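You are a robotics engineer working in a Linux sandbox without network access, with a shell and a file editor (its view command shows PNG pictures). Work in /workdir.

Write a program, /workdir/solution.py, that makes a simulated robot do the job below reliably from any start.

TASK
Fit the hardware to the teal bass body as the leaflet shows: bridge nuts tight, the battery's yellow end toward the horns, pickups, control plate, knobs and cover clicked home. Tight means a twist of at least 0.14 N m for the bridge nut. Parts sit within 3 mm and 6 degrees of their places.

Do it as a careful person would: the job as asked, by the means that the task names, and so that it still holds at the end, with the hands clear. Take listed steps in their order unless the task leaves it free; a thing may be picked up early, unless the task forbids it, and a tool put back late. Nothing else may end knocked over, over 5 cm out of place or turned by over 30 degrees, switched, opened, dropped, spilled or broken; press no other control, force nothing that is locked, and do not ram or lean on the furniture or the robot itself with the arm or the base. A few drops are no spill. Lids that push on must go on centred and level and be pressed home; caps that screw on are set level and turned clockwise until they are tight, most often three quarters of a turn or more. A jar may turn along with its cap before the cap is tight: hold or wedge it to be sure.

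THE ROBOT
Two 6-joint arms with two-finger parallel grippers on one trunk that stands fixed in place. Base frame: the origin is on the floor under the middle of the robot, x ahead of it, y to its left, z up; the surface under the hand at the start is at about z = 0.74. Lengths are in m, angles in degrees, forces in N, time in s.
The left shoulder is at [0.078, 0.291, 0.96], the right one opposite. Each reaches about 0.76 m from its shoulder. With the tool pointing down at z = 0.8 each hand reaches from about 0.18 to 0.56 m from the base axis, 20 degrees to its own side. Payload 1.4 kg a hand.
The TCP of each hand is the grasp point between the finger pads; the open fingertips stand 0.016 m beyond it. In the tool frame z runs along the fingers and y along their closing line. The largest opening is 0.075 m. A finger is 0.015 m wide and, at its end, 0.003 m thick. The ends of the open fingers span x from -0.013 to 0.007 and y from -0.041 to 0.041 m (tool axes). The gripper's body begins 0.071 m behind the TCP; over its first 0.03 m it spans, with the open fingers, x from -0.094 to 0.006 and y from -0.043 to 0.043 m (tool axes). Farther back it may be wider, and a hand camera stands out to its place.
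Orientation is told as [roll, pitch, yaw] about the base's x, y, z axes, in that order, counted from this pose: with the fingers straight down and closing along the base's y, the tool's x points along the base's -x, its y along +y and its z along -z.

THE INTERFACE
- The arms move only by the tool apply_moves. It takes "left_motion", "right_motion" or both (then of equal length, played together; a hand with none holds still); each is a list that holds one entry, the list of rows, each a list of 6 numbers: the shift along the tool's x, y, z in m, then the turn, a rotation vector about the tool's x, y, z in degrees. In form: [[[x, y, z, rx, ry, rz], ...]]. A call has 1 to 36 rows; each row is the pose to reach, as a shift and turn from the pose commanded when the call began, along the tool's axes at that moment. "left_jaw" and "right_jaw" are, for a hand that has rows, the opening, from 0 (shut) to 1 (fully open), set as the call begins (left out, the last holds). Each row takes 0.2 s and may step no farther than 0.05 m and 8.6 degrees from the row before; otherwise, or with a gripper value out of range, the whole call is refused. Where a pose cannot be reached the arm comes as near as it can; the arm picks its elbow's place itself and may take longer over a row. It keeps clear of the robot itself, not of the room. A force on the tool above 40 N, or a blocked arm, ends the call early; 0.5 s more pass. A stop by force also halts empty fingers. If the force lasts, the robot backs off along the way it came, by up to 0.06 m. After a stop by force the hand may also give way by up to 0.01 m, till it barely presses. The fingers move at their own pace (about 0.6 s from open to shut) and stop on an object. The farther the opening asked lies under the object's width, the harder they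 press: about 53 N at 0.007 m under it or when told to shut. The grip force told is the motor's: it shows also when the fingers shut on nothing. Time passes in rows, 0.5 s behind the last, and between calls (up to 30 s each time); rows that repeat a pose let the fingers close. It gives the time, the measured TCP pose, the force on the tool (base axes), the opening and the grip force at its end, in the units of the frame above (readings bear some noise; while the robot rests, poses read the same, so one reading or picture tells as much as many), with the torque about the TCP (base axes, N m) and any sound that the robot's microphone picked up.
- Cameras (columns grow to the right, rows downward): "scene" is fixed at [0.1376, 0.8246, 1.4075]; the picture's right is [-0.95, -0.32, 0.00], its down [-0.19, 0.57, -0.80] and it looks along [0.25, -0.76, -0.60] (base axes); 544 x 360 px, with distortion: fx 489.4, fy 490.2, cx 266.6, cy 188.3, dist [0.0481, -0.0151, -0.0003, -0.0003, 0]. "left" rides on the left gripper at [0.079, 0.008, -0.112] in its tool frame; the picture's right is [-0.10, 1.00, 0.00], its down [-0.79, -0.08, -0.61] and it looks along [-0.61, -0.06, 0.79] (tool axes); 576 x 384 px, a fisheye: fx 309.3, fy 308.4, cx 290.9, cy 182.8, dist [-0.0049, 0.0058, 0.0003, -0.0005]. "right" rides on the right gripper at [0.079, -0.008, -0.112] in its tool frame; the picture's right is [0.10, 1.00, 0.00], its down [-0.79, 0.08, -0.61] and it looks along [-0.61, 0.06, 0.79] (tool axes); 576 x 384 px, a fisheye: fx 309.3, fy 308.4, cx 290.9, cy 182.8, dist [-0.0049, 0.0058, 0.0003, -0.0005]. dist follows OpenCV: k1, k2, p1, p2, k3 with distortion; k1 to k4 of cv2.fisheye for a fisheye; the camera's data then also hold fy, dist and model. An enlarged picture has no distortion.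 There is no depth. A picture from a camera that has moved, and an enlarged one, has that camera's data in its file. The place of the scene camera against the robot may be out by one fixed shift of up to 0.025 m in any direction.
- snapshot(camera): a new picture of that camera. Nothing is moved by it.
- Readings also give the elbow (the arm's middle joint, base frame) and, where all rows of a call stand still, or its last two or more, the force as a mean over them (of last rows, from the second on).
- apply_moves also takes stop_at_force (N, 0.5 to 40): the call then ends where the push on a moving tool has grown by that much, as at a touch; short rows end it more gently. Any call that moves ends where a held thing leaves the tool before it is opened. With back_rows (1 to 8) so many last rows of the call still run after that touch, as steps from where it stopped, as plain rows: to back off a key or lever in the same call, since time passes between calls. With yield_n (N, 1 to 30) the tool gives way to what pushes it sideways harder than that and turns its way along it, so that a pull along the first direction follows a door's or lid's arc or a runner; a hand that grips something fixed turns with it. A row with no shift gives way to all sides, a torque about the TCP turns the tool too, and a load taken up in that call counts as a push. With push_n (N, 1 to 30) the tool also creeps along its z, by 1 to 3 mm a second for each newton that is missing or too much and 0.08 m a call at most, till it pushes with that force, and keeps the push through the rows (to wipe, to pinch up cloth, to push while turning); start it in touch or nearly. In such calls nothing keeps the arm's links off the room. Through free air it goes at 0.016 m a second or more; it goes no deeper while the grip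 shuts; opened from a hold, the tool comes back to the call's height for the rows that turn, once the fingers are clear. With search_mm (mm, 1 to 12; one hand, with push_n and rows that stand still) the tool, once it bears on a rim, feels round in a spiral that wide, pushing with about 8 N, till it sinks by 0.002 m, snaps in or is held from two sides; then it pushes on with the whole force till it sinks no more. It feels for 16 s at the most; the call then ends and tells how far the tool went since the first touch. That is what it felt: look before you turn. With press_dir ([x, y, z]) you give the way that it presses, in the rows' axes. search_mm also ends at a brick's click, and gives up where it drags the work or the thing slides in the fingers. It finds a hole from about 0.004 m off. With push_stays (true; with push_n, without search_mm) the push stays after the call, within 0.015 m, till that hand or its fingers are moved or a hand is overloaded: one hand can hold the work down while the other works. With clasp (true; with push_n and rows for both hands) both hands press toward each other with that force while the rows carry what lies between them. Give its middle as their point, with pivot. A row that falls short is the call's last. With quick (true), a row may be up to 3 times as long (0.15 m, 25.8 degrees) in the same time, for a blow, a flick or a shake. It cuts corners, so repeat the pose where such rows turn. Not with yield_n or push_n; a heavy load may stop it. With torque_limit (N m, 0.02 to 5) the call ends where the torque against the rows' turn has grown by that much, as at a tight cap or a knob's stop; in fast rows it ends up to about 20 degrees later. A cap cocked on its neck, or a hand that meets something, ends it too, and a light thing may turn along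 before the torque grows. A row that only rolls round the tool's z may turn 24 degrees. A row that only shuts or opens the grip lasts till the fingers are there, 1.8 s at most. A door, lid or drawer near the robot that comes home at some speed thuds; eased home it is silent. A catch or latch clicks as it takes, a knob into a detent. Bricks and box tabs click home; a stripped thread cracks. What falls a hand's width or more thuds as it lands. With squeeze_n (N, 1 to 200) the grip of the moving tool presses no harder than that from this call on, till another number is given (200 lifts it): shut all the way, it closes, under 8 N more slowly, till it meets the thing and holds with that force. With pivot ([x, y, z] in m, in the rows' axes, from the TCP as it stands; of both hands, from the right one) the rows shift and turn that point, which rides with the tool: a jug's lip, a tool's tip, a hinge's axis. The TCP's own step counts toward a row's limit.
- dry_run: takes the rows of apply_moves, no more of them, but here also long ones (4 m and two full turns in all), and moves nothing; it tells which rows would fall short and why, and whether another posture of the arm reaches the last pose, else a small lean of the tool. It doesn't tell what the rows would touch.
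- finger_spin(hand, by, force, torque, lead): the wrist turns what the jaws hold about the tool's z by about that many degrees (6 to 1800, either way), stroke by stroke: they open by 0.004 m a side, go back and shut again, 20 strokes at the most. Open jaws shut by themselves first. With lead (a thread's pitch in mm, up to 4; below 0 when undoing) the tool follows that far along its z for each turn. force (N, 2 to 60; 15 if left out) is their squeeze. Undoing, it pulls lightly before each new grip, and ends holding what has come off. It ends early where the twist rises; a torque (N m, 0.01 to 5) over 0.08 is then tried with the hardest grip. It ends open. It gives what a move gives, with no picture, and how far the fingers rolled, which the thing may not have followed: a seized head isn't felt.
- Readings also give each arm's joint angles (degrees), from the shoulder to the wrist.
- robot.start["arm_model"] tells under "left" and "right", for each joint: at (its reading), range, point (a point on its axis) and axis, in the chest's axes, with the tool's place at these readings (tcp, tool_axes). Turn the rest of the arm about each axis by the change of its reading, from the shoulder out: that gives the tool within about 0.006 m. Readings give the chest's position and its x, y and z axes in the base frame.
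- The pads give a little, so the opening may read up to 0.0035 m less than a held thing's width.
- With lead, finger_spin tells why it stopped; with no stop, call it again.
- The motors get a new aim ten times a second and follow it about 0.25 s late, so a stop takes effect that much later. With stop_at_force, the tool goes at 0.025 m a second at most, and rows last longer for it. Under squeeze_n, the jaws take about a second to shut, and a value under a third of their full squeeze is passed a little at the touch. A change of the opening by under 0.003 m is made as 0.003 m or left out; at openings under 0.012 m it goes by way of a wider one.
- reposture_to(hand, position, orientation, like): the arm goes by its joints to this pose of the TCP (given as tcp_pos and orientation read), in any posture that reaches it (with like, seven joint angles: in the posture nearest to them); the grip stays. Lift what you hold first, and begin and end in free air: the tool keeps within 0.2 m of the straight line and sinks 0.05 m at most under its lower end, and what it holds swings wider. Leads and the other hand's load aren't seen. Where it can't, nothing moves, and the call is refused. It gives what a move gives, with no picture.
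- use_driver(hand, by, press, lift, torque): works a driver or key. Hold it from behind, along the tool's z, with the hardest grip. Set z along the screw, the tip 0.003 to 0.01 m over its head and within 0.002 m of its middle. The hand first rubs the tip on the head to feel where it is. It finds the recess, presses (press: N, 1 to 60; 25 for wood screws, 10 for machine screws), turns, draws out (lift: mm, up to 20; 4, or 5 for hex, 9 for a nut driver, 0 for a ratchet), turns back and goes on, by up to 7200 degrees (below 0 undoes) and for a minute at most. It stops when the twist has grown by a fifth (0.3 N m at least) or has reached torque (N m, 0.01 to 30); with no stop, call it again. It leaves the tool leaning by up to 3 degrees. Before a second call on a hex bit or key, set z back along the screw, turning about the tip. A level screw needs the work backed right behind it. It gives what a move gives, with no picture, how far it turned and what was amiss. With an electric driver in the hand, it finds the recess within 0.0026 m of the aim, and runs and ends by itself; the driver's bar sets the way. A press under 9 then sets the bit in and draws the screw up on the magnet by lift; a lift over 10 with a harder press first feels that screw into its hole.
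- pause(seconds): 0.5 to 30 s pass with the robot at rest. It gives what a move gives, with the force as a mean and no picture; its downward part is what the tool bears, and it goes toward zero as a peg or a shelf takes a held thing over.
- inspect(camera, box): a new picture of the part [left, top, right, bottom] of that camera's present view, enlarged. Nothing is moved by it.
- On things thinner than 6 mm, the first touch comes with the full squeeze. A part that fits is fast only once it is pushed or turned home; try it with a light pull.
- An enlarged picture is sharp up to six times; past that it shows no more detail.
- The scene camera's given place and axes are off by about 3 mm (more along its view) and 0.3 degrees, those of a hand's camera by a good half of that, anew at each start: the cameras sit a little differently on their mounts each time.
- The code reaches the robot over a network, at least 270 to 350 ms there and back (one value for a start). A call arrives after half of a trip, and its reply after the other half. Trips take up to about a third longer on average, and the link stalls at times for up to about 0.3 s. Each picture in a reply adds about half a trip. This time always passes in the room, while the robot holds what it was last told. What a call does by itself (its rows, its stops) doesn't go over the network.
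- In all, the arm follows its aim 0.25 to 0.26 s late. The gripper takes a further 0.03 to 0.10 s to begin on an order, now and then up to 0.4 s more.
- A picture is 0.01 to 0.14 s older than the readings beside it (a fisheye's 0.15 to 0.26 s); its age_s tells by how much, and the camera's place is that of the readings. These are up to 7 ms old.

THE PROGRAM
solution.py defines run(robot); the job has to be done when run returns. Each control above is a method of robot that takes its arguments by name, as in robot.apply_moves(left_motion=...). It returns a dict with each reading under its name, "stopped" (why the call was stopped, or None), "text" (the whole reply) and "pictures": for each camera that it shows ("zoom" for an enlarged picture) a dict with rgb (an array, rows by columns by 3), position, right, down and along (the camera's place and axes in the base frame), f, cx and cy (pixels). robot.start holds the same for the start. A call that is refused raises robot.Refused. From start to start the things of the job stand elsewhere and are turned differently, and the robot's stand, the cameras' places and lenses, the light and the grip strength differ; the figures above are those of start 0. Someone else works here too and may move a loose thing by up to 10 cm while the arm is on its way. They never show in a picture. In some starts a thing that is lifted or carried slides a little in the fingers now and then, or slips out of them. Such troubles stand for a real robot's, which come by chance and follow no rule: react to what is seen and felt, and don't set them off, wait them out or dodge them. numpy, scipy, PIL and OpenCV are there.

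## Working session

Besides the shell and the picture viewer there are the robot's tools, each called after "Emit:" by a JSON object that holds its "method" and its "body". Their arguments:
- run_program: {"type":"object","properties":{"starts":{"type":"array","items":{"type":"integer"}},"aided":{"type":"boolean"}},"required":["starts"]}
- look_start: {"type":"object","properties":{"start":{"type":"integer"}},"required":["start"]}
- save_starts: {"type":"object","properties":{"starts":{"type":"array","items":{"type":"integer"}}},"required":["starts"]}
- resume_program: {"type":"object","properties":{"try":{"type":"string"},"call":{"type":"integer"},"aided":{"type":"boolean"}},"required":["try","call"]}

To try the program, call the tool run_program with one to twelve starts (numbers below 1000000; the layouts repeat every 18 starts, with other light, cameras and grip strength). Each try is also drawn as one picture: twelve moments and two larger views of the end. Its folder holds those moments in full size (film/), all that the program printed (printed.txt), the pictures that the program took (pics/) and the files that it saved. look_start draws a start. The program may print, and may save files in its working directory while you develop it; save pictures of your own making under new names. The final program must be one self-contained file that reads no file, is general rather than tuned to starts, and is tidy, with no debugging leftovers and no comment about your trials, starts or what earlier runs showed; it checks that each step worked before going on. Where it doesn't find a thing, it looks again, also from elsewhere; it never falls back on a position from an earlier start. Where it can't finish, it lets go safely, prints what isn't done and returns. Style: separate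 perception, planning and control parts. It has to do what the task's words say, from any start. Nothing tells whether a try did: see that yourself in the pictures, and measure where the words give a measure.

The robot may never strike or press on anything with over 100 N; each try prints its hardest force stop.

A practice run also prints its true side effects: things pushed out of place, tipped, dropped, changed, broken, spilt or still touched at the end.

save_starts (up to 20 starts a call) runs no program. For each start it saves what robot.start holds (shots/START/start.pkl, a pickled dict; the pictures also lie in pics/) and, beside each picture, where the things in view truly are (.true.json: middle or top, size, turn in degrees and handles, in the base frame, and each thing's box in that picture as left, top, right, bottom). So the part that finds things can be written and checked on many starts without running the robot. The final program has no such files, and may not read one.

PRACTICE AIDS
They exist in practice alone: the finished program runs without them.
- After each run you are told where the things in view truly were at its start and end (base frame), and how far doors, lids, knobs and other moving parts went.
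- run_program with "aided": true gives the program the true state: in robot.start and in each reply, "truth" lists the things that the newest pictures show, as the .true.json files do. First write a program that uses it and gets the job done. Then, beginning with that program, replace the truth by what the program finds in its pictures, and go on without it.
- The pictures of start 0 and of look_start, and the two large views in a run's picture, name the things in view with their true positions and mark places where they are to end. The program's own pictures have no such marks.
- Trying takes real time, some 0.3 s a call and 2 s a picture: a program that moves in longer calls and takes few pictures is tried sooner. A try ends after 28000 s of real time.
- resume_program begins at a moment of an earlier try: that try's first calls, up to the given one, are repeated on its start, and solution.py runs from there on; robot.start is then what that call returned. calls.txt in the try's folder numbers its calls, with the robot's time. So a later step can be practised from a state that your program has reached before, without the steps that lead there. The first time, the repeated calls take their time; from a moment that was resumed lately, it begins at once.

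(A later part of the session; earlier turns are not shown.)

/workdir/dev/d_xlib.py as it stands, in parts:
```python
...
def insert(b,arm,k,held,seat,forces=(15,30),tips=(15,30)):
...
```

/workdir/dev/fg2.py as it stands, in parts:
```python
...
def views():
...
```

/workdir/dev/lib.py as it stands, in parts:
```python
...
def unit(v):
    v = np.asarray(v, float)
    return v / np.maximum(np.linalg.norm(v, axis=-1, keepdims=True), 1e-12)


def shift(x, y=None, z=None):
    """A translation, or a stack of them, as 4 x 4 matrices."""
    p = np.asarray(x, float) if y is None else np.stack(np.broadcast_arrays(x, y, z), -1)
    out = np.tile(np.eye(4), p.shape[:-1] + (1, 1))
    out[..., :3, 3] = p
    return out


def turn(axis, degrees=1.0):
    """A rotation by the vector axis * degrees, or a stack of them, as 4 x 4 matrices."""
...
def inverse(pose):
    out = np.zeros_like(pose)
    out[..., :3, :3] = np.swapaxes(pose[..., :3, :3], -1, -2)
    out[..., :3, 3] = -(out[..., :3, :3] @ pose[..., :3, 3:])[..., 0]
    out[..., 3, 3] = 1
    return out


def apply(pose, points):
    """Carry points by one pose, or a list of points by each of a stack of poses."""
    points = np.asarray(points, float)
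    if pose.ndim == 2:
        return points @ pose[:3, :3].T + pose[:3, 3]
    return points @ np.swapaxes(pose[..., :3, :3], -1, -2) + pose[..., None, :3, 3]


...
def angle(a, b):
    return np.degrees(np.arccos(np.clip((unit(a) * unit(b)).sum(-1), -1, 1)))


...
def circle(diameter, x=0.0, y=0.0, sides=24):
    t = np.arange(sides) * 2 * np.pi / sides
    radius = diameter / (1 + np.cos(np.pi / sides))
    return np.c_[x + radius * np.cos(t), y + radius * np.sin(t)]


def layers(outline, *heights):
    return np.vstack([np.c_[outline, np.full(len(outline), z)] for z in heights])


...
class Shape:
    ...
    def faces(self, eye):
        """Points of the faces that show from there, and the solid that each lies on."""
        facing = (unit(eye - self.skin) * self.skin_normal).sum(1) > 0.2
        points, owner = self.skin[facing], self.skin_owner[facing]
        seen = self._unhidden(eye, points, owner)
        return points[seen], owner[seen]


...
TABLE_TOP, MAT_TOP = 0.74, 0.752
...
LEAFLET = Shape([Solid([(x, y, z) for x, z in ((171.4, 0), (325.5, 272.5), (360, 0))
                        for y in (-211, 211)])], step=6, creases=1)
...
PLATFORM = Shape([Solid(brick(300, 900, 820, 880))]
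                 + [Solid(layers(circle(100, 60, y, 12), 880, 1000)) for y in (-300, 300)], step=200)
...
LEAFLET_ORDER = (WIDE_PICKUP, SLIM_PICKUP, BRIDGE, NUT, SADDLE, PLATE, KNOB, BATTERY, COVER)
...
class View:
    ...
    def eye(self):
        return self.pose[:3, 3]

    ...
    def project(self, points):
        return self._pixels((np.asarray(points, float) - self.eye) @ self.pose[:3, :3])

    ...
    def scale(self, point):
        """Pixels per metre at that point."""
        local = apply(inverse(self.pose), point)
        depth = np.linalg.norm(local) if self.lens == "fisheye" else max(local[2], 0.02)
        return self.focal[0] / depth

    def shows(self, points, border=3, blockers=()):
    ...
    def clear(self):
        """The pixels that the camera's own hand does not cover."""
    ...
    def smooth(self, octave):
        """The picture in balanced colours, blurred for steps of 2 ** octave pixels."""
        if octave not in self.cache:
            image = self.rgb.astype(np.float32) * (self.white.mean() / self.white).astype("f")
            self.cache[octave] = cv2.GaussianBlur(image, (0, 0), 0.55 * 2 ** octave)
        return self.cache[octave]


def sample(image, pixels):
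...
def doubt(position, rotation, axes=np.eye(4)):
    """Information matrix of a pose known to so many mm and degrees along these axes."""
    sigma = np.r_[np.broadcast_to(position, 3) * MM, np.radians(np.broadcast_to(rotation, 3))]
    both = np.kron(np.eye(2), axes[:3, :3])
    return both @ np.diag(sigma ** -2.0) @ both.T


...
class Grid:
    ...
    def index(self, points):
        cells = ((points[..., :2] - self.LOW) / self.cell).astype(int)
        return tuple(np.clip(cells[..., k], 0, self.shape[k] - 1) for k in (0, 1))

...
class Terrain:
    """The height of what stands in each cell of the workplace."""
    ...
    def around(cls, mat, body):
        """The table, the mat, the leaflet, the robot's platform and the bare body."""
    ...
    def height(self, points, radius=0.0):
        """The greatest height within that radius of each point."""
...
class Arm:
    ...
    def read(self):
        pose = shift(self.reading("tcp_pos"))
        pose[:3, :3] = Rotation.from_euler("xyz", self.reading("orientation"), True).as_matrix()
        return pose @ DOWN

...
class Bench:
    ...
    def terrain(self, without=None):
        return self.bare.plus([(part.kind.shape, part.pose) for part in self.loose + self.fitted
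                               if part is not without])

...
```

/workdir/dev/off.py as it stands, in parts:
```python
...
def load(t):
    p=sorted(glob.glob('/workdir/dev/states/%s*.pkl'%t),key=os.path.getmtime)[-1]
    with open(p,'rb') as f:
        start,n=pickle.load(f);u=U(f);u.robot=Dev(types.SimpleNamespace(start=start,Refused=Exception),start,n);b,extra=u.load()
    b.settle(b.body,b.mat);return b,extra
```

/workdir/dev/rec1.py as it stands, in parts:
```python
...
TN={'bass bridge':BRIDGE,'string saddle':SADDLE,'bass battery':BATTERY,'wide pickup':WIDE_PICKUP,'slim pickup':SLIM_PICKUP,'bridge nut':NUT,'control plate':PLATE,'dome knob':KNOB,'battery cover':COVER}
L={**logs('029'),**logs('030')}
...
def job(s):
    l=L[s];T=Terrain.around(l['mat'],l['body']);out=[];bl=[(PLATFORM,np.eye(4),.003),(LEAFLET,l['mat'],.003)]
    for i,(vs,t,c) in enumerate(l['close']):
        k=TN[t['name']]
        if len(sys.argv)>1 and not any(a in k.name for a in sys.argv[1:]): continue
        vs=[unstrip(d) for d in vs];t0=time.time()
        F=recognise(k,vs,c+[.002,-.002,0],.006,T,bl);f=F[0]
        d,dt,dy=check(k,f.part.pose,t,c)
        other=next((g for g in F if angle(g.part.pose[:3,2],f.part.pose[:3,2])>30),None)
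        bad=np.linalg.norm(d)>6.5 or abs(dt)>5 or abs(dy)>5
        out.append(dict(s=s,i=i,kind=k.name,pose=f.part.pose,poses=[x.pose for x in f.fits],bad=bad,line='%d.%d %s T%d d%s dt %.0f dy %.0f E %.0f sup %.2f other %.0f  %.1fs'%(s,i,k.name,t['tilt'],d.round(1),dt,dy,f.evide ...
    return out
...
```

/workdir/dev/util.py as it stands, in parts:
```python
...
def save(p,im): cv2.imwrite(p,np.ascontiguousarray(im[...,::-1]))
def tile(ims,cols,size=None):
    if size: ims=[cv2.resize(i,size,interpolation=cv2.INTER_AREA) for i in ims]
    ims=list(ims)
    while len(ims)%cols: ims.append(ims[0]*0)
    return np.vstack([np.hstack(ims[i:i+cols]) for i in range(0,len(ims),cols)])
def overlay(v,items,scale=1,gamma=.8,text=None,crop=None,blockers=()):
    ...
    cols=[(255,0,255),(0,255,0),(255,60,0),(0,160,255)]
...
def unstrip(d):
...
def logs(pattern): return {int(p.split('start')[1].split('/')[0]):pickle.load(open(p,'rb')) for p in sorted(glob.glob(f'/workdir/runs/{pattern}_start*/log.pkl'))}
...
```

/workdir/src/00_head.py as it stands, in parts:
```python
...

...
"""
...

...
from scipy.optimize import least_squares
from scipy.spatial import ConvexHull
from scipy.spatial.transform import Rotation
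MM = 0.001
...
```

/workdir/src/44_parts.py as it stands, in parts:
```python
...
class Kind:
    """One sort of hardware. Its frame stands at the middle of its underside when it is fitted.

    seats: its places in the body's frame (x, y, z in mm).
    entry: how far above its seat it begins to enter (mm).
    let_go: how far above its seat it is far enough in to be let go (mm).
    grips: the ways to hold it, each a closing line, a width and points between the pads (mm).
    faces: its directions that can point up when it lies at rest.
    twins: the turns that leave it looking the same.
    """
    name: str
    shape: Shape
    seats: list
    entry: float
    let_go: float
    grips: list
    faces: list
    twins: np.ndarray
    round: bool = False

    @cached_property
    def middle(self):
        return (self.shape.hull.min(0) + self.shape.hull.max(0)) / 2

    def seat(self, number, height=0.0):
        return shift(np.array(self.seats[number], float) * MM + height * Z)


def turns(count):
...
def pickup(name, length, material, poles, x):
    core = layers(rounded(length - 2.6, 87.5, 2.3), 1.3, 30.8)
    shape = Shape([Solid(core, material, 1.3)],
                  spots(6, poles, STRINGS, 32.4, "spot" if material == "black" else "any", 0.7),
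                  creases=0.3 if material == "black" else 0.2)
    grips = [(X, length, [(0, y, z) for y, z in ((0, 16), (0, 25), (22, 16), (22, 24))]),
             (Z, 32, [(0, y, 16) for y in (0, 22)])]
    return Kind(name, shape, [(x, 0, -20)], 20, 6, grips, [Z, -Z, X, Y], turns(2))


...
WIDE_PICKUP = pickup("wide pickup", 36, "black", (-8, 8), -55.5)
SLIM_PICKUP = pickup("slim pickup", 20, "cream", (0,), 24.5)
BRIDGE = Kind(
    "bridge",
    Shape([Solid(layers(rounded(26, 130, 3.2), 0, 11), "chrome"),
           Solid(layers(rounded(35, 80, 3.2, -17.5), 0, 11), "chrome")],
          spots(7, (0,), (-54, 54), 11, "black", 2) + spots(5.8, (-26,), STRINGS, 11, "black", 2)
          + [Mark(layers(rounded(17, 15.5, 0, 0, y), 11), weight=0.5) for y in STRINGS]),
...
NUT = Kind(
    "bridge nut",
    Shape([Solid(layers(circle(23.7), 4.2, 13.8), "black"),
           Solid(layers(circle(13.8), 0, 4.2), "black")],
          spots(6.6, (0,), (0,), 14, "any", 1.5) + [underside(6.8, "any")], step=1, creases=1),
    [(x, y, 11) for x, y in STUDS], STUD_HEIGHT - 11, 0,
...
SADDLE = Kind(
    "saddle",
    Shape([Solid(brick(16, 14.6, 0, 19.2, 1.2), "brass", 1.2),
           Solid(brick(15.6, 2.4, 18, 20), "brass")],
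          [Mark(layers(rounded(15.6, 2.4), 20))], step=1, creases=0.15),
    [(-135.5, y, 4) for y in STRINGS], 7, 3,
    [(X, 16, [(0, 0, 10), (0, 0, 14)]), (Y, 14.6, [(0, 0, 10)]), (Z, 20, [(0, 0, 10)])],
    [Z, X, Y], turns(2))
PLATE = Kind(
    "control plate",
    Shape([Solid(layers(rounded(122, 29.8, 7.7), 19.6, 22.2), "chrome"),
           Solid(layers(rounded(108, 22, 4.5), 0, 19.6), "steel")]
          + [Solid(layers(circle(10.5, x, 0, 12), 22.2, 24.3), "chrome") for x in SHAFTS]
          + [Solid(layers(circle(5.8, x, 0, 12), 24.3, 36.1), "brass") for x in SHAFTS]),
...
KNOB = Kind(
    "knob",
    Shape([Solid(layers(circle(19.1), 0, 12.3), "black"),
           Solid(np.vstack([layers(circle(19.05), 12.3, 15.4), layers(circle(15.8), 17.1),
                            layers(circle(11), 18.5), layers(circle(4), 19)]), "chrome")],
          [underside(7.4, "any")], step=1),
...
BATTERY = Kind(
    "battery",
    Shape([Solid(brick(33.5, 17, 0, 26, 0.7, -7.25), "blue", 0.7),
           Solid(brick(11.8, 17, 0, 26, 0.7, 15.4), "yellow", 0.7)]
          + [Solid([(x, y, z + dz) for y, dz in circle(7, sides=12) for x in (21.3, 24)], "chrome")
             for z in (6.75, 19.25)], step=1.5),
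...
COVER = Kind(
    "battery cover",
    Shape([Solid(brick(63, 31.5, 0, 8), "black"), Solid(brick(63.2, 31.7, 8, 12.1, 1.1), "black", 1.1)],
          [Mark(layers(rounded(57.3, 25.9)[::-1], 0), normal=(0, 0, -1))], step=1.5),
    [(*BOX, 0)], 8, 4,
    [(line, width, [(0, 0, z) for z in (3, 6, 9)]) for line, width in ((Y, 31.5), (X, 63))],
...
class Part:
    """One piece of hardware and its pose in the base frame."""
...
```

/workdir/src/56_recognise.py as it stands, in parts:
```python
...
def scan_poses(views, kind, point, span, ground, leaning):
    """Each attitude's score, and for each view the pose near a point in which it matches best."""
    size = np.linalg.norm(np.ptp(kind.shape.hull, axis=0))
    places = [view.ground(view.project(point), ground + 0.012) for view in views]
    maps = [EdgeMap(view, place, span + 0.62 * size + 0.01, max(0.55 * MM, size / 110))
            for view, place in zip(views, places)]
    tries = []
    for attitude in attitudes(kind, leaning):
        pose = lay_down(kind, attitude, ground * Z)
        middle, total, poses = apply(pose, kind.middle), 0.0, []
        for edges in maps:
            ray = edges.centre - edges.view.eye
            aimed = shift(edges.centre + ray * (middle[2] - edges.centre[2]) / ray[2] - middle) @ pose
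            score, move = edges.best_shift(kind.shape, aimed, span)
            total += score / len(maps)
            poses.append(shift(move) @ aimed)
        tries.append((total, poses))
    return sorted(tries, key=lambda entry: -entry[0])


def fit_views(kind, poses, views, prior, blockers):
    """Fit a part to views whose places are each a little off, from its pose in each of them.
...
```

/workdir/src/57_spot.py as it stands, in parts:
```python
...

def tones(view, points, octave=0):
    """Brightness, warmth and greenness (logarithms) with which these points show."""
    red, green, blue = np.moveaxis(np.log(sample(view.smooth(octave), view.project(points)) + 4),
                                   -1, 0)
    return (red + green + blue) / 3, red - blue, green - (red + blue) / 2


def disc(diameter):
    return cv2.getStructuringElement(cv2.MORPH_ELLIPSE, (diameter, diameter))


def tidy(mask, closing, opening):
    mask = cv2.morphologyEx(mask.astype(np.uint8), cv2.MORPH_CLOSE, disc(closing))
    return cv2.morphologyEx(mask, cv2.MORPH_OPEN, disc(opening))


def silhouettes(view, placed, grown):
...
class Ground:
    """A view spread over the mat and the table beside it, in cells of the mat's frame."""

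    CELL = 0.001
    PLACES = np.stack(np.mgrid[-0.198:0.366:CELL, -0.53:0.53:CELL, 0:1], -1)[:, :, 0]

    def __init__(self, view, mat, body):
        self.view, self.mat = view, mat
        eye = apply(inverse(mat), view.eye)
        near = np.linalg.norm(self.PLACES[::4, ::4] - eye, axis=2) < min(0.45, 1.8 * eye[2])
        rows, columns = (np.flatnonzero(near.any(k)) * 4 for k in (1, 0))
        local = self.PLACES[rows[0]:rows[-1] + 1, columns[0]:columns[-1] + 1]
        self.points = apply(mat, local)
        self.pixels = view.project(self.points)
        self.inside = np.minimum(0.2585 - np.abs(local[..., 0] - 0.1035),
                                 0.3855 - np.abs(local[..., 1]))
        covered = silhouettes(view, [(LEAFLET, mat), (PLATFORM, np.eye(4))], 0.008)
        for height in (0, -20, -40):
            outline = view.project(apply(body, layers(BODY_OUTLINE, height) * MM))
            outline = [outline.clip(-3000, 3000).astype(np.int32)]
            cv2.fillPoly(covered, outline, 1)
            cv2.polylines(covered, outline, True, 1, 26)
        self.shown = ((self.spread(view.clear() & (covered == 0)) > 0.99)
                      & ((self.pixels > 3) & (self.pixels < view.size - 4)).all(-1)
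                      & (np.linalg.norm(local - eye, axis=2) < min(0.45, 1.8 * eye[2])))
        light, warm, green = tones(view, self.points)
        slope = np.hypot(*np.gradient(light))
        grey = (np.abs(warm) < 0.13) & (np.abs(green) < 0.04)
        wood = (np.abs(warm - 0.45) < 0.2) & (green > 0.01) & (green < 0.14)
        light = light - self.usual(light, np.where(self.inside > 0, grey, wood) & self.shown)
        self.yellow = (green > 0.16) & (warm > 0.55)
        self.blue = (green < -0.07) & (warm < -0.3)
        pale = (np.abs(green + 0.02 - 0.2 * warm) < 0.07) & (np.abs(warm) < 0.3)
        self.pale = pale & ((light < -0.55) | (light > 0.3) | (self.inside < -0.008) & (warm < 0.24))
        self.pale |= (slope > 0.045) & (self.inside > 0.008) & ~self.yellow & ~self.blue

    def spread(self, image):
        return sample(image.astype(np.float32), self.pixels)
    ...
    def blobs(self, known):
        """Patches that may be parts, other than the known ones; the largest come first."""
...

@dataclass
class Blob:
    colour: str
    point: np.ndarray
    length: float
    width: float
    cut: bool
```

View /tmp/a.png

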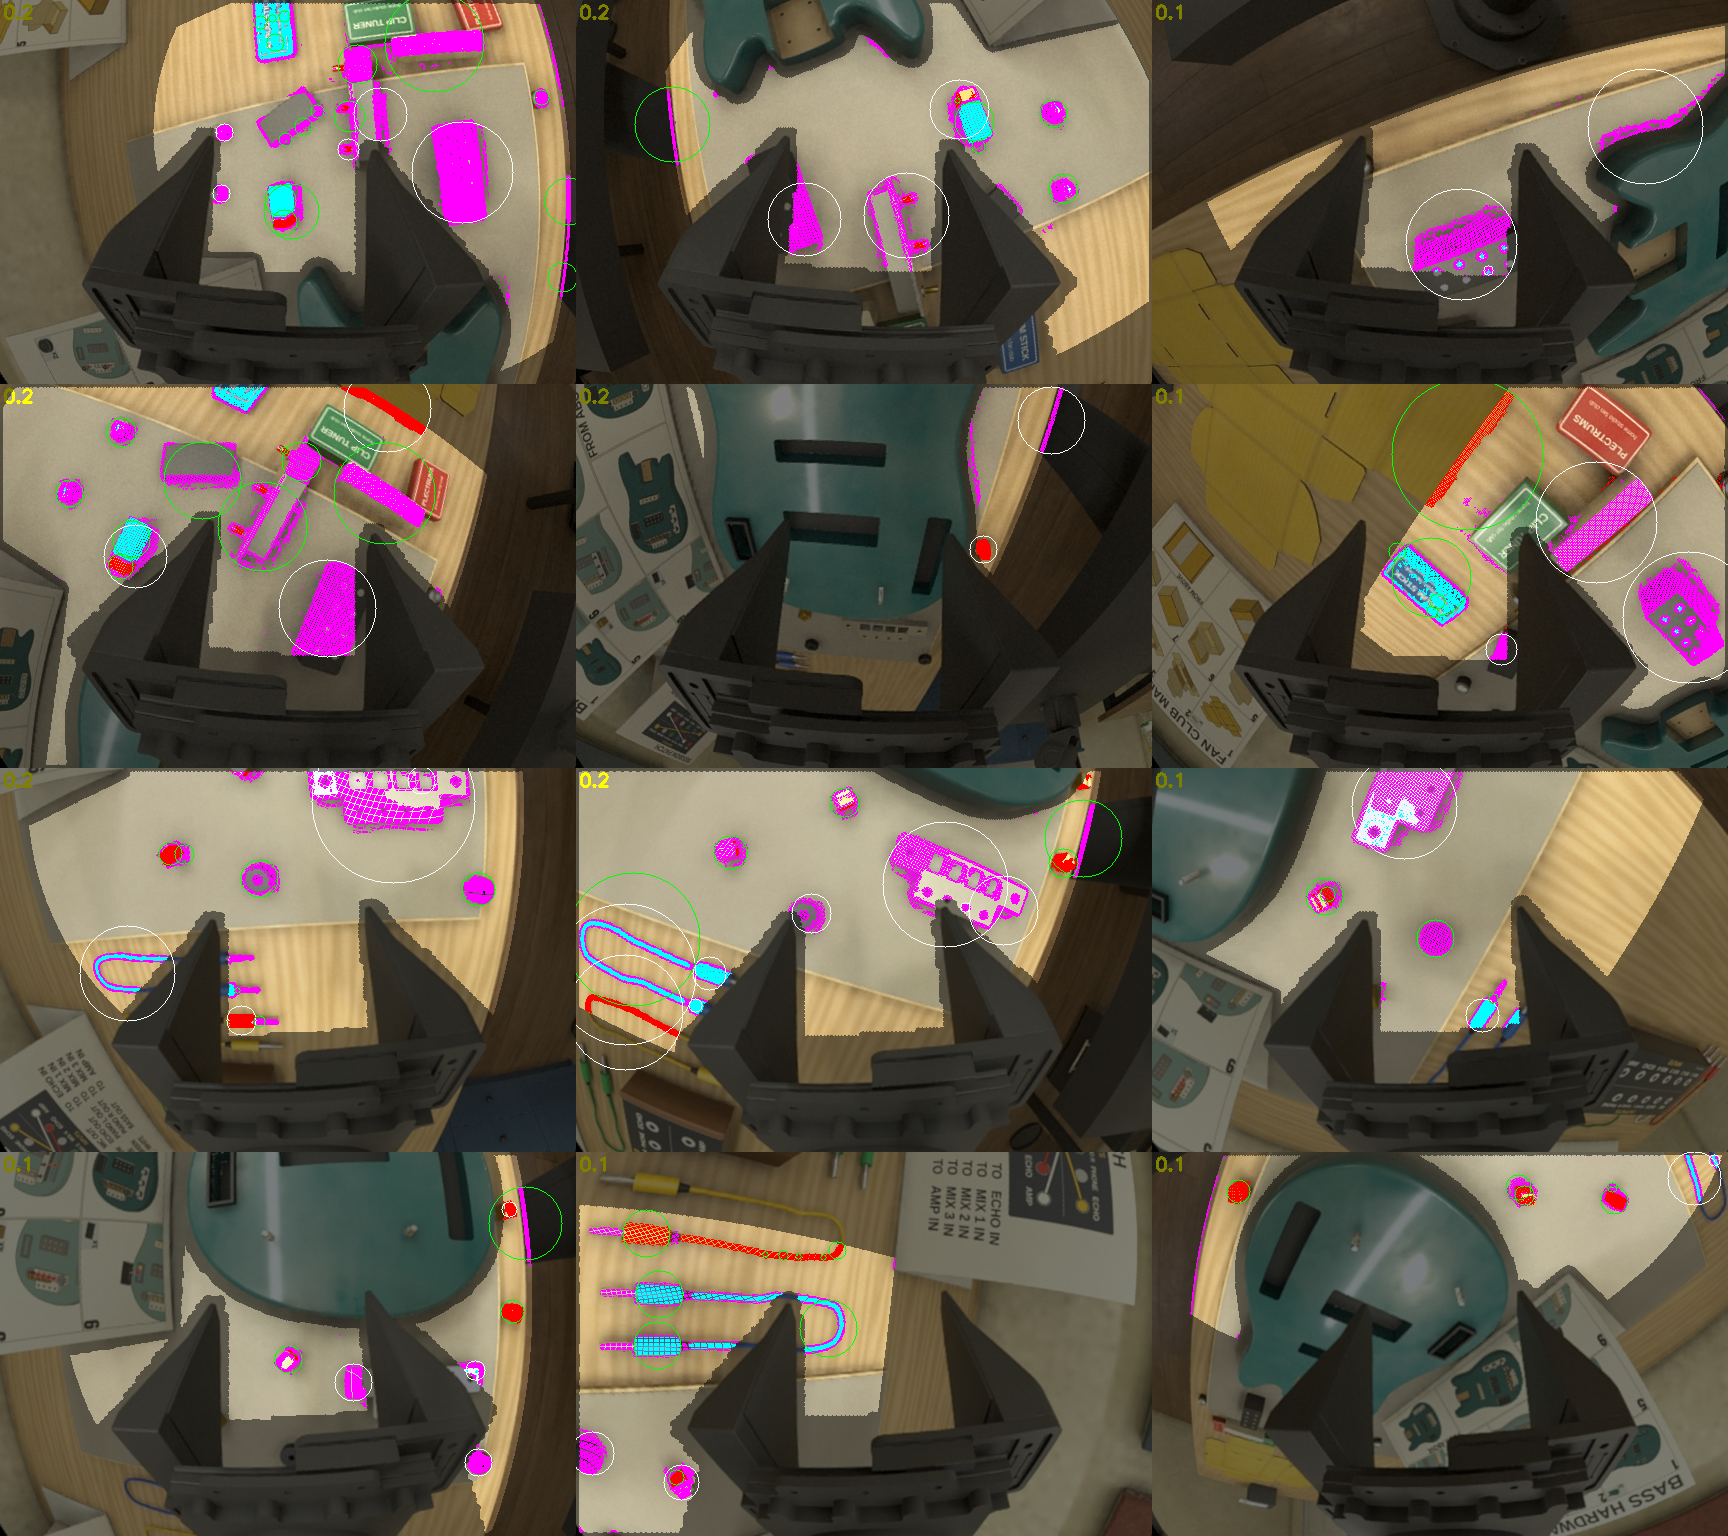

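```bash
cd /workdir && python3 - <<'E'
p='src/57_spot.py';s=open(p).read()
a=s.index('def tones(');b=s.index('def disc(')
tones=s[a:b];s=s[:a]+s[b:]
s=s.replace('''    mask = cv2.morphologyEx(mask.astype(np.uint8), cv2.MORPH_CLOSE, disc(closing))
''','''    mask = cv2.morphologyEx(mask.astype(np.uint8), cv2.MORPH_CLOSE, disc(closing))
    for outline in cv2.findContours(mask, cv2.RETR_EXTERNAL, cv2.CHAIN_APPROX_SIMPLE)[0]:
        cv2.fillPoly(mask, [outline], 1)
''')
s=s.replace('''        self.shown = ((self.spread(view.clear() & (covered == 0)) > 0.99)
''','''        beyond = local[..., 0] + (local[..., 0] - eye[0]) * (MAT_TOP - TABLE_TOP) / eye[2] < -0.197
        self.shown = ((self.spread(view.clear() & (covered == 0)) > 0.99) & ~beyond
''')
s=s.replace("np.mgrid[-0.198:0.366","np.mgrid[-0.21:0.366")
s=s.replace('''        self.pale |= (slope > 0.045) & (self.inside > 0.008) & ~self.yellow & ~self.blue
''','''        self.pale |= (slope > 0.045) & (self.inside > 0.008)
        self.pale &= (cv2.dilate(self.blue.astype(np.uint8), disc(5)) == 0) & ~self.yellow
''')
s=s.replace('''    cut: bool
''','''    cut: bool

    def kinds(self):
        """The sorts of hardware that could make such a patch."""
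        sizes = {"blue": [(BATTERY, 14, 65)], "yellow": [(SADDLE, 7, 40)],
                 "pale": [(SADDLE, 12, 45), (NUT, 12, 70), (KNOB, 12, 70), (COVER, 40, 260),
                          (WIDE_PICKUP, 60, 260), (SLIM_PICKUP, 60, 260), (BRIDGE, 60, 260),
                          (PLATE, 60, 260)]}[self.colour]
        return [kind for kind, low, high in sizes if low < self.length / MM < high]
''')
open(p,'w').write(s)

p='src/56_recognise.py';s=open(p).read()
a=s.index('@dataclass\nclass Finding')
s=s[:a]+tones+'''# The brightness against the ground, the warmth and the greenness that each material can show.
TONES = {"black": ((-3, -0.12), (-0.35, 0.8), (-0.07, 0.16)),
         "cream": ((-0.45, 1.2), (-0.2, 0.4), (0.005, 0.11)),
         "brass": ((-2, 1.5), (0.3, 3), (0.12, 1)), "yellow": ((-2, 1), (0.3, 3), (0.12, 1)),
         "blue": ((-2, 0.5), (-1.5, -0.25), (-0.35, -0.06)),
         "chrome": ((-1, 1.5), (-0.4, 0.8), (-0.1, 0.13)),
         "steel": ((-1, 1), (-0.35, 0.5), (-0.08, 0.08))}


def colour_match(view, kind, pose, blockers):
    """The share of a part's faces that show their material's colour, the worst counting most."""
    points, owner = kind.shape.faces(apply(inverse(pose), view.eye))
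    points = apply(pose, points)
    ring = apply(pose, kind.middle) + layers(circle(kind.size + 0.016), -0.01)
    shown, ring = view.shows(points, 3, blockers), ring[view.shows(ring, 3, blockers)]
    if shown.sum() < 8 or not len(ring):
        return 0.0
    seen = np.array(tones(view, points[shown])).T - [np.median(tones(view, ring)[0]), 0, 0]
    materials = np.array([solid.material for solid in kind.shape.solids])[owner[shown]]
    limits = np.array([TONES[material] for material in materials])
    right = ((seen > limits[..., 0]) & (seen < limits[..., 1])).all(1)
    return min((right[materials == m].sum() + 1) / ((materials == m).sum() + 1) for m in materials)


def markedness(view, kind, pose):
    """How plainly the top shows its marks: above zero if they are there, below if it is blank."""
    lines = MM * np.vstack([np.linspace(mark.points, np.roll(mark.points, 1, 0), 12).reshape(-1, 3)
                            for mark in kind.shape.marks])
    facing = unit(apply(inverse(pose), view.eye) - lines.mean(0))[2]
    if facing < 0.25:
        return 0.0
    half = np.ptp(kind.shape.hull, axis=0)[:2] / 2 - (1.5 + 0.5 / facing) * MM
    grid = np.stack(np.meshgrid(*(np.arange(-h, h, 0.3 * MM) for h in half), lines[:1, 2],
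                                indexing="ij"), -1)[:, :, 0]
    if view.shows(apply(pose, lines)).mean() < 0.9:
        return 0.0
    patch = np.log(sample(view.smooth(0), view.project(apply(pose, grid))) + 10)
    slope = np.gradient(cv2.GaussianBlur(patch, (0, 0), 1.2), axis=1)
    busy = ((slope - cv2.GaussianBlur(slope, (0, 0), 6)) ** 2).sum(2) + 1e-9
    near = cKDTree(lines).query(grid)[0] < MM
    ratio = busy[near].mean() / busy[~near & near.any(1)[:, None]].mean()
    return np.clip(np.log(ratio) - 0.8, -0.8, 1.2)


@dataclass
class Finding:
    """A part as some views show it. Evidence is the length of edge (m) that speaks for it."""
    kind: Kind
    pose: np.ndarray
    views: list
    poses: list
    support: float
    colour: float
    evidence: float
    sureness: float = np.inf

    @property
    def credible(self):
        return self.support > 0.5 and self.colour > 0.4 and self.evidence > 0.25 * self.kind.size

    def settle_alias(self):
        """Of the poses with the same outline, take the one that puts the marks where they are."""
        middle = self.kind.middle
        aliases = shift(middle) @ self.kind.aliases @ shift(-middle)
        if len(aliases) > 1:
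            scores = np.array([sum(markedness(view, self.kind, pose @ alias)
                                   for view, pose in zip(self.views, self.poses))
                               for alias in aliases])
            best = np.argmax(scores + 0.1 * (np.arange(len(scores)) == 0))
            upright = aliases[:, 2, 2] * aliases[best, 2, 2] > 0
            self.sureness = scores[best] - scores[~upright].max()
            self.pose, self.poses = self.pose @ aliases[best], [p @ aliases[best] for p in self.poses]


def weigh(kind, poses, views, prior, terrain, blockers):
    pose, _, fits = fit_views(kind, poses, views, prior, blockers)
    length = sum(fit.length for fit in fits)
    support = sum(fit.length * fit.support for fit in fits) / max(length, 1e-9)
    colour = max(colour_match(view, kind, fit.pose, blockers) for view, fit in zip(views, fits))
    hull = apply(pose, kind.shape.hull)
    grounds = np.minimum(terrain.height(hull, 0.004), MAT_TOP)
    afloat = max((hull[:, 2] - grounds).min(), TABLE_TOP - hull[:, 2].min(), 0)
    likely = min(1, 0.3 + colour) / (1 + (afloat / 0.012) ** 4)
    return Finding(kind, pose, views, [fit.pose for fit in fits], support, colour,
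                   likely * length * (support - 0.3) / len(views))


def recognise(kind, views, point, span, terrain, blockers=(), tries=5):
    """The pose near a point in which a part of this kind best explains the views."""
    grounds = terrain.height(point + layers(circle(kind.size / 2 + 2 * span, sides=8), 0))
    on_mat = np.abs(grounds - MAT_TOP) < 0.002
    ground = MAT_TOP if on_mat.all() else (MAT_TOP + TABLE_TOP) / 2 if on_mat.any() else TABLE_TOP
    best = None
    for leaning in (False, True):
        prior = doubt((10, 10, 3 if on_mat.all() else 6), 12 if leaning else (1, 1, 8))
        for score, poses in scan_poses(views, kind, point, span, ground, leaning)[:tries]:
            finding = weigh(kind, poses, views, prior, terrain, blockers)
            finding.evidence *= 0.9 if leaning else 1
            if best is None or finding.evidence > best.evidence:
                best = finding
        if best.support > (0.55 if on_mat.all() else 0.72) or best.colour < 0.15:
            break
    best.settle_alias()
    return best
'''
s=s.replace("    size = np.linalg.norm(np.ptp(kind.shape.hull, axis=0))\n","").replace("0.62 * size + 0.01, max(0.55 * MM, size / 110))","0.62 * kind.size + 0.01,\n                    max(0.55 * MM, kind.size / 110))")
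open(p,'w').write(s)
p='src/00_head.py';s=open(p).read();s=s.replace("import ConvexHull","import ConvexHull, cKDTree");open(p,'w').write(s)
p='src/44_parts.py';s=open(p).read()
s=s.replace('''    twins: the turns that leave it looking the same.
''','''    twins: the turns that leave it looking the same.
    aliases: the turns about its middle that only the marks on its top tell apart.
''').replace('''    round: bool = False
''','''    round: bool = False
    aliases: np.ndarray = field(default_factory=lambda: turns(1))

    @cached_property
    def size(self):
        return np.linalg.norm(np.ptp(self.shape.hull, axis=0))
''').replace("grips, [Z, -Z, X, Y], turns(2))","grips, [Z, -Z, X, Y], turns(2),\n                aliases=turn(Y, [0, 180]))")
s=s.replace("    [Z, X, Y], turns(2))\nPLATE","    [Z, -Z, X, Y], turns(2), aliases=turn(Y, [0, 0, 180, 180]) @ turn(Z, [0, 90, 0, 90]))\nPLATE")
open(p,'w').write(s)
p='dev/rec1.py';s=open(p).read()
s=s.replace("F=recognise(k,vs,c+[.002,-.002,0],.006,T,bl);f=F[0]","f=recognise(k,vs,c+[.002,-.002,0],.006,T,bl)").replace("f.part.pose","f.pose").replace("poses=[x.pose for x in f.fits]","poses=f.poses")
s=s.replace("other=next((g for g in F if angle(g.part.pose[:3,2],f.pose[:3,2])>30),None)","other=None").replace("other %.0f","col %.2f sure %.1f").replace("other.evidence*1e3 if other else 0","f.colour,f.sureness").replace("margin=other.evidence/f.evidence if other else 0","margin=1*(f.sureness<.5 or f.colour<.6 or not f.credible)")
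open(p,'w').write(s)
E
python3 dev/build.py; export OMP_NUM_THREADS=1 OPENBLAS_NUM_THREADS=1; python3 dev/rec1.py
cat > dev/sp2.py <<'E'
import sys;sys.path.insert(0,'/workdir/dev')
from util import *
from rec1 import L,TN,Pool
def job(s):
    l=L[s];T=Terrain.around(l['mat'],l['body']);bl=[(PLATFORM,np.eye(4),.003),(LEAFLET,l['mat'],.003)];known=[];t0=time.time();n=0;out=[]
    truth=[(TN[t['name']],c,t) for _,t,c in l['close']]
    for iv,d in enumerate(l['survey']):
        v=unstrip(d);g=Ground(v,l['mat'],l['body']);tried=[]
        while True:
            b=next((b for b in g.blobs(known) if b.kinds() and not any(c==b.colour and np.linalg.norm(p-b.point)<.006 for c,p in tried)),None)
            if b is None: break
            tried.append((b.colour,b.point));F=[]
            for k in b.kinds():
                span=np.clip(abs(b.length-.85*k.size)/2+.008,.008,.06);F.append(recognise(k,[v],b.point,span,T,bl,3));n+=1
            F=[f for f in F if f.credible]
            if F:
                f=max(F,key=lambda f:f.evidence);p=Part(f.kind,f.pose);known.append(p);p.f=f;p.iv=iv
    for p in known:
        k,c,t=min(truth,key=lambda x:np.linalg.norm((x[1]-p.centre)[:2]));dd=np.linalg.norm((c-p.centre)[:2])
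        p.ok=k is p.kind and dd<.012
        if not p.ok: out.append('  false %s v%d near %s %.0f sup %.2f col %.2f E/size %.2f'%(p.kind.name,p.iv,k.name,dd*1e3,p.f.support,p.f.colour,p.f.evidence/p.kind.size))
    for k,c,t in truth:
        if not any(p.kind is k and np.linalg.norm((c-p.centre)[:2])<.012 for p in known): out.append('  missed %s %s T%d'%(k.name,c.round(3),t['tilt']))
    return '%d: %d found, %d scans, %.0fs minE %.2f\n'%(s,sum(p.ok for p in known),n,time.time()-t0,min(p.f.evidence/p.kind.size for p in known if p.ok))+'\n'.join(out)
if __name__=='__main__':
    for o in Pool(2).imap(job,list(map(int,sys.argv[1:])) or list(L)): print(o)
E
python3 dev/sp2.py
```

```text
close 7.8 saddle T90 d[-4.5  0.4 -3.1] dt -2 dy 0 E 28 sup 0.71 col 1.00 sure 0.0  1.0s
close 18.0 slim pickup T88 d[-3.   0.8  1. ] dt 3 dy 0 E 120 sup 0.82 col 1.00 sure 0.0  0.9s
BAD 18.14 bridge nut T154 d[ 1.8  3.2 -1.8] dt -128 dy 0 E 37 sup 0.64 col 0.90 sure inf  1.2s
close 21.12 saddle T0 d[ 0.3  0.7 -0.8] dt 1 dy -0 E 7 sup 0.36 col 0.96 sure 0.2  1.1s
BAD 26.0 battery cover T19 d[ 4.  -2.1  1.2] dt 5 dy 1 E 56 sup 0.68 col 1.00 sure inf  1.2s
close 26.1 slim pickup T90 d[ 0.8 -0.4  1.7] dt 2 dy 0 E 97 sup 0.71 col 1.00 sure 0.0  1.9s
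close 26.8 saddle T90 d[-0.1 -1.2 -1.4] dt 0 dy 0 E 31 sup 0.70 col 1.00 sure 0.0  0.9s
close 27.8 saddle T90 d[-1.7  2.3 -1.3] dt 0 dy 0 E 29 sup 0.66 col 0.99 sure 0.0  0.9s
close 29.0 slim pickup T90 d[-1.2 -1.1  0.4] dt 0 dy 0 E 108 sup 0.74 col 1.00 sure 0.0  0.5s
close 29.8 saddle T29 d[-2.1 -1.  -1.8] dt 1 dy 0 E 21 sup 0.50 col 1.00 sure 2.4  1.0s
wide pickup 10 sup [0.7  0.75 0.81] E [145. 157. 177.] t 0.8
slim pickup 10 sup [0.71 0.73 0.79] E [ 93. 106. 116.] t 1.0
bridge 10 sup [0.74 0.74 0.76] E [295. 304. 323.] t 0.6
bridge nut 19 sup [0.6  0.65 0.69] E [36. 42. 51.] t 0.6
saddle 40 sup [0.36 0.56 0.6 ] E [ 7. 30. 33.] t 0.7
control plate 10 sup [0.61 0.67 0.68] E [154. 193. 206.] t 1.1
knob 30 sup [0.64 0.67 0.69] E [38. 41. 44.] t 0.6
battery 10 sup [0.65 0.69 0.71] E [80. 83. 87.] t 0.6
battery cover 9 sup [0.75 0.79 0.81] E [ 78.  93. 109.] t 0.8
2: 15 found, 86 scans, 47s minE 0.38
  false knob v0 near battery cover 26 sup 0.53 col 0.71 E/size 0.68
  false battery cover v4 near wide pickup 196 sup 0.63 col 1.00 E/size 0.68
  false knob v6 near saddle 1 sup 0.55 col 0.84 E/size 0.81
  false battery v7 near bridge nut 118 sup 0.55 col 0.50 E/size 0.37
  false saddle v9 near bridge nut 141 sup 0.57 col 0.67 E/size 1.11
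  false saddle v9 near bridge nut 130 sup 0.53 col 0.79 E/size 0.98
  missed saddle [0.48 0.28 0.76] T0
7: 15 found, 75 scans, 59s minE 0.45
  false saddle v6 near bridge nut 113 sup 0.82 col 1.00 E/size 0.41
  false battery v8 near bridge nut 50 sup 0.58 col 0.80 E/size 0.31
18: 13 found, 88 scans, 45s minE 0.92
  false battery cover v2 near battery cover 31 sup 0.63 col 0.48 E/size 0.64
  false saddle v7 near bridge nut 114 sup 0.65 col 0.94 E/size 1.08
  missed battery cover [ 0.58 -0.35  0.76] T0
  missed knob [ 0.26 -0.26  0.75] T180
21: 14 found, 120 scans, 64s minE 1.13
  false battery cover v0 near control plate 30 sup 0.55 col 0.78 E/size 1.00
  false bridge nut v0 near knob 3 sup 0.54 col 0.55 E/size 0.76
  false battery cover v2 near wide pickup 24 sup 0.82 col 1.00 E/size 0.87
  false bridge nut v2 near wide pickup 22 sup 0.52 col 1.00 E/size 0.41
  false battery v7 near bridge nut 142 sup 0.56 col 0.67 E/size 0.28
  false saddle v10 near bridge nut 177 sup 0.53 col 0.67 E/size 0.82
  false saddle v10 near bridge nut 171 sup 0.51 col 0.67 E/size 0.76
  missed knob [ 0.28 -0.38  0.75] T0
23: 14 found, 94 scans, 44s minE 0.78
  false saddle v6 near saddle 158 sup 0.58 col 1.00 E/size 0.39
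  false slim pickup v6 near bridge 12 sup 0.60 col 0.55 E/size 0.37
  false knob v6 near bridge 27 sup 0.50 col 0.65 E/size 0.62
  false knob v7 near bridge 14 sup 0.60 col 0.44 E/size 0.74
  false knob v7 near bridge 20 sup 0.59 col 0.95 E/size 0.77
  false battery v9 near saddle 112 sup 0.55 col 0.78 E/size 0.30
  missed bridge [0.41 0.25 0.76] T0
26: 15 found, 103 scans, 55s minE 0.72
  false bridge nut v1 near control plate 46 sup 0.52 col 1.00 E/size 0.48
  false battery cover v3 near control plate 26 sup 0.60 col 1.00 E/size 1.11
  false knob v7 near bridge 52 sup 0.62 col 0.91 E/size 0.64
  false saddle v8 near saddle 126 sup 0.51 col 0.82 E/size 0.73
  false saddle v8 near saddle 138 sup 0.50 col 0.82 E/size 0.84
27: 16 found, 109 scans, 52s minE 0.73

29: 13 found, 71 scans, 36s minE 0.35
  false battery v0 near battery cover 136 sup 0.70 col 0.76 E/size 0.47
  false wide pickup v0 near control plate 16 sup 0.64 col 0.42 E/size 0.49
  false knob v2 near knob 56 sup 0.62 col 0.74 E/size 0.85
  false saddle v4 near saddle 14 sup 0.59 col 0.96 E/size 1.20
  false saddle v6 near bridge nut 142 sup 0.55 col 0.81 E/size 0.99
  false saddle v7 near bridge nut 138 sup 0.55 col 1.00 E/size 0.94
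  false knob v8 near saddle 4 sup 0.58 col 0.85 E/size 0.84
  missed control plate [ 0.6  -0.41  0.77] T78
  missed saddle [0.52 0.24 0.76] T0
31: 15 found, 125 scans, 67s minE 0.64
  false saddle v0 near knob 139 sup 0.61 col 1.00 E/size 1.00
  false saddle v0 near knob 138 sup 0.58 col 1.00 E/size 0.99
  false control plate v1 near knob 88 sup 0.58 col 0.56 E/size 0.56
  false knob v1 near control plate 151 sup 0.51 col 0.96 E/size 0.64
  false knob v2 near wide pickup 177 sup 0.55 col 0.45 E/size 0.62
  false saddle v10 near bridge nut 137 sup 0.61 col 0.73 E/size 0.74
  false saddle v10 near bridge nut 126 sup 0.56 col 0.80 E/size 0.99
34: 15 found, 119 scans, 49s minE 0.74
  false battery cover v0 near wide pickup 31 sup 0.64 col 0.88 E/size 0.55
  false battery cover v0 near control plate 36 sup 0.57 col 0.91 E/size 0.27
  false knob v1 near wide pickup 132 sup 0.51 col 0.92 E/size 0.56
  false battery cover v2 near wide pickup 13 sup 0.57 col 0.75 E/size 1.18
  false saddle v7 near saddle 133 sup 0.62 col 0.56 E/size 0.79
```

```bash
cd /workdir && cat > /tmp/c4.py <<'E'
import sys;sys.path.insert(0,'/workdir/dev')
from util import *
L={**logs('029'),**logs('030')};R=pickle.load(open('/tmp/rec1.pkl','rb'));K={k.name:k for k in LEAFLET_ORDER};ims=[]
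for r in R:
    if '%d.%d'%(r['s'],r['i']) not in sys.argv[1:]: continue
    for d,p in zip(L[r['s']]['close'][r['i']][0],r['poses']):
        v=unstrip(d);c=v.project(apply(p,K[r['kind']].middle)).astype(int);h=int(K[r['kind']].size*.6*v.scale(p[:3,3]));c=np.clip(c,h,575-h)
        ims.append(cv2.resize(overlay(v,[(K[r['kind']].shape,p)],gamma=.6)[c[1]-h:c[1]+h,c[0]-h:c[0]+h],(400,400)))
save('/tmp/a.png',tile(ims,4))
E
python3 /tmp/c4.py 18.14 21.12 26.0 29.8
```

```text
(no output)
```

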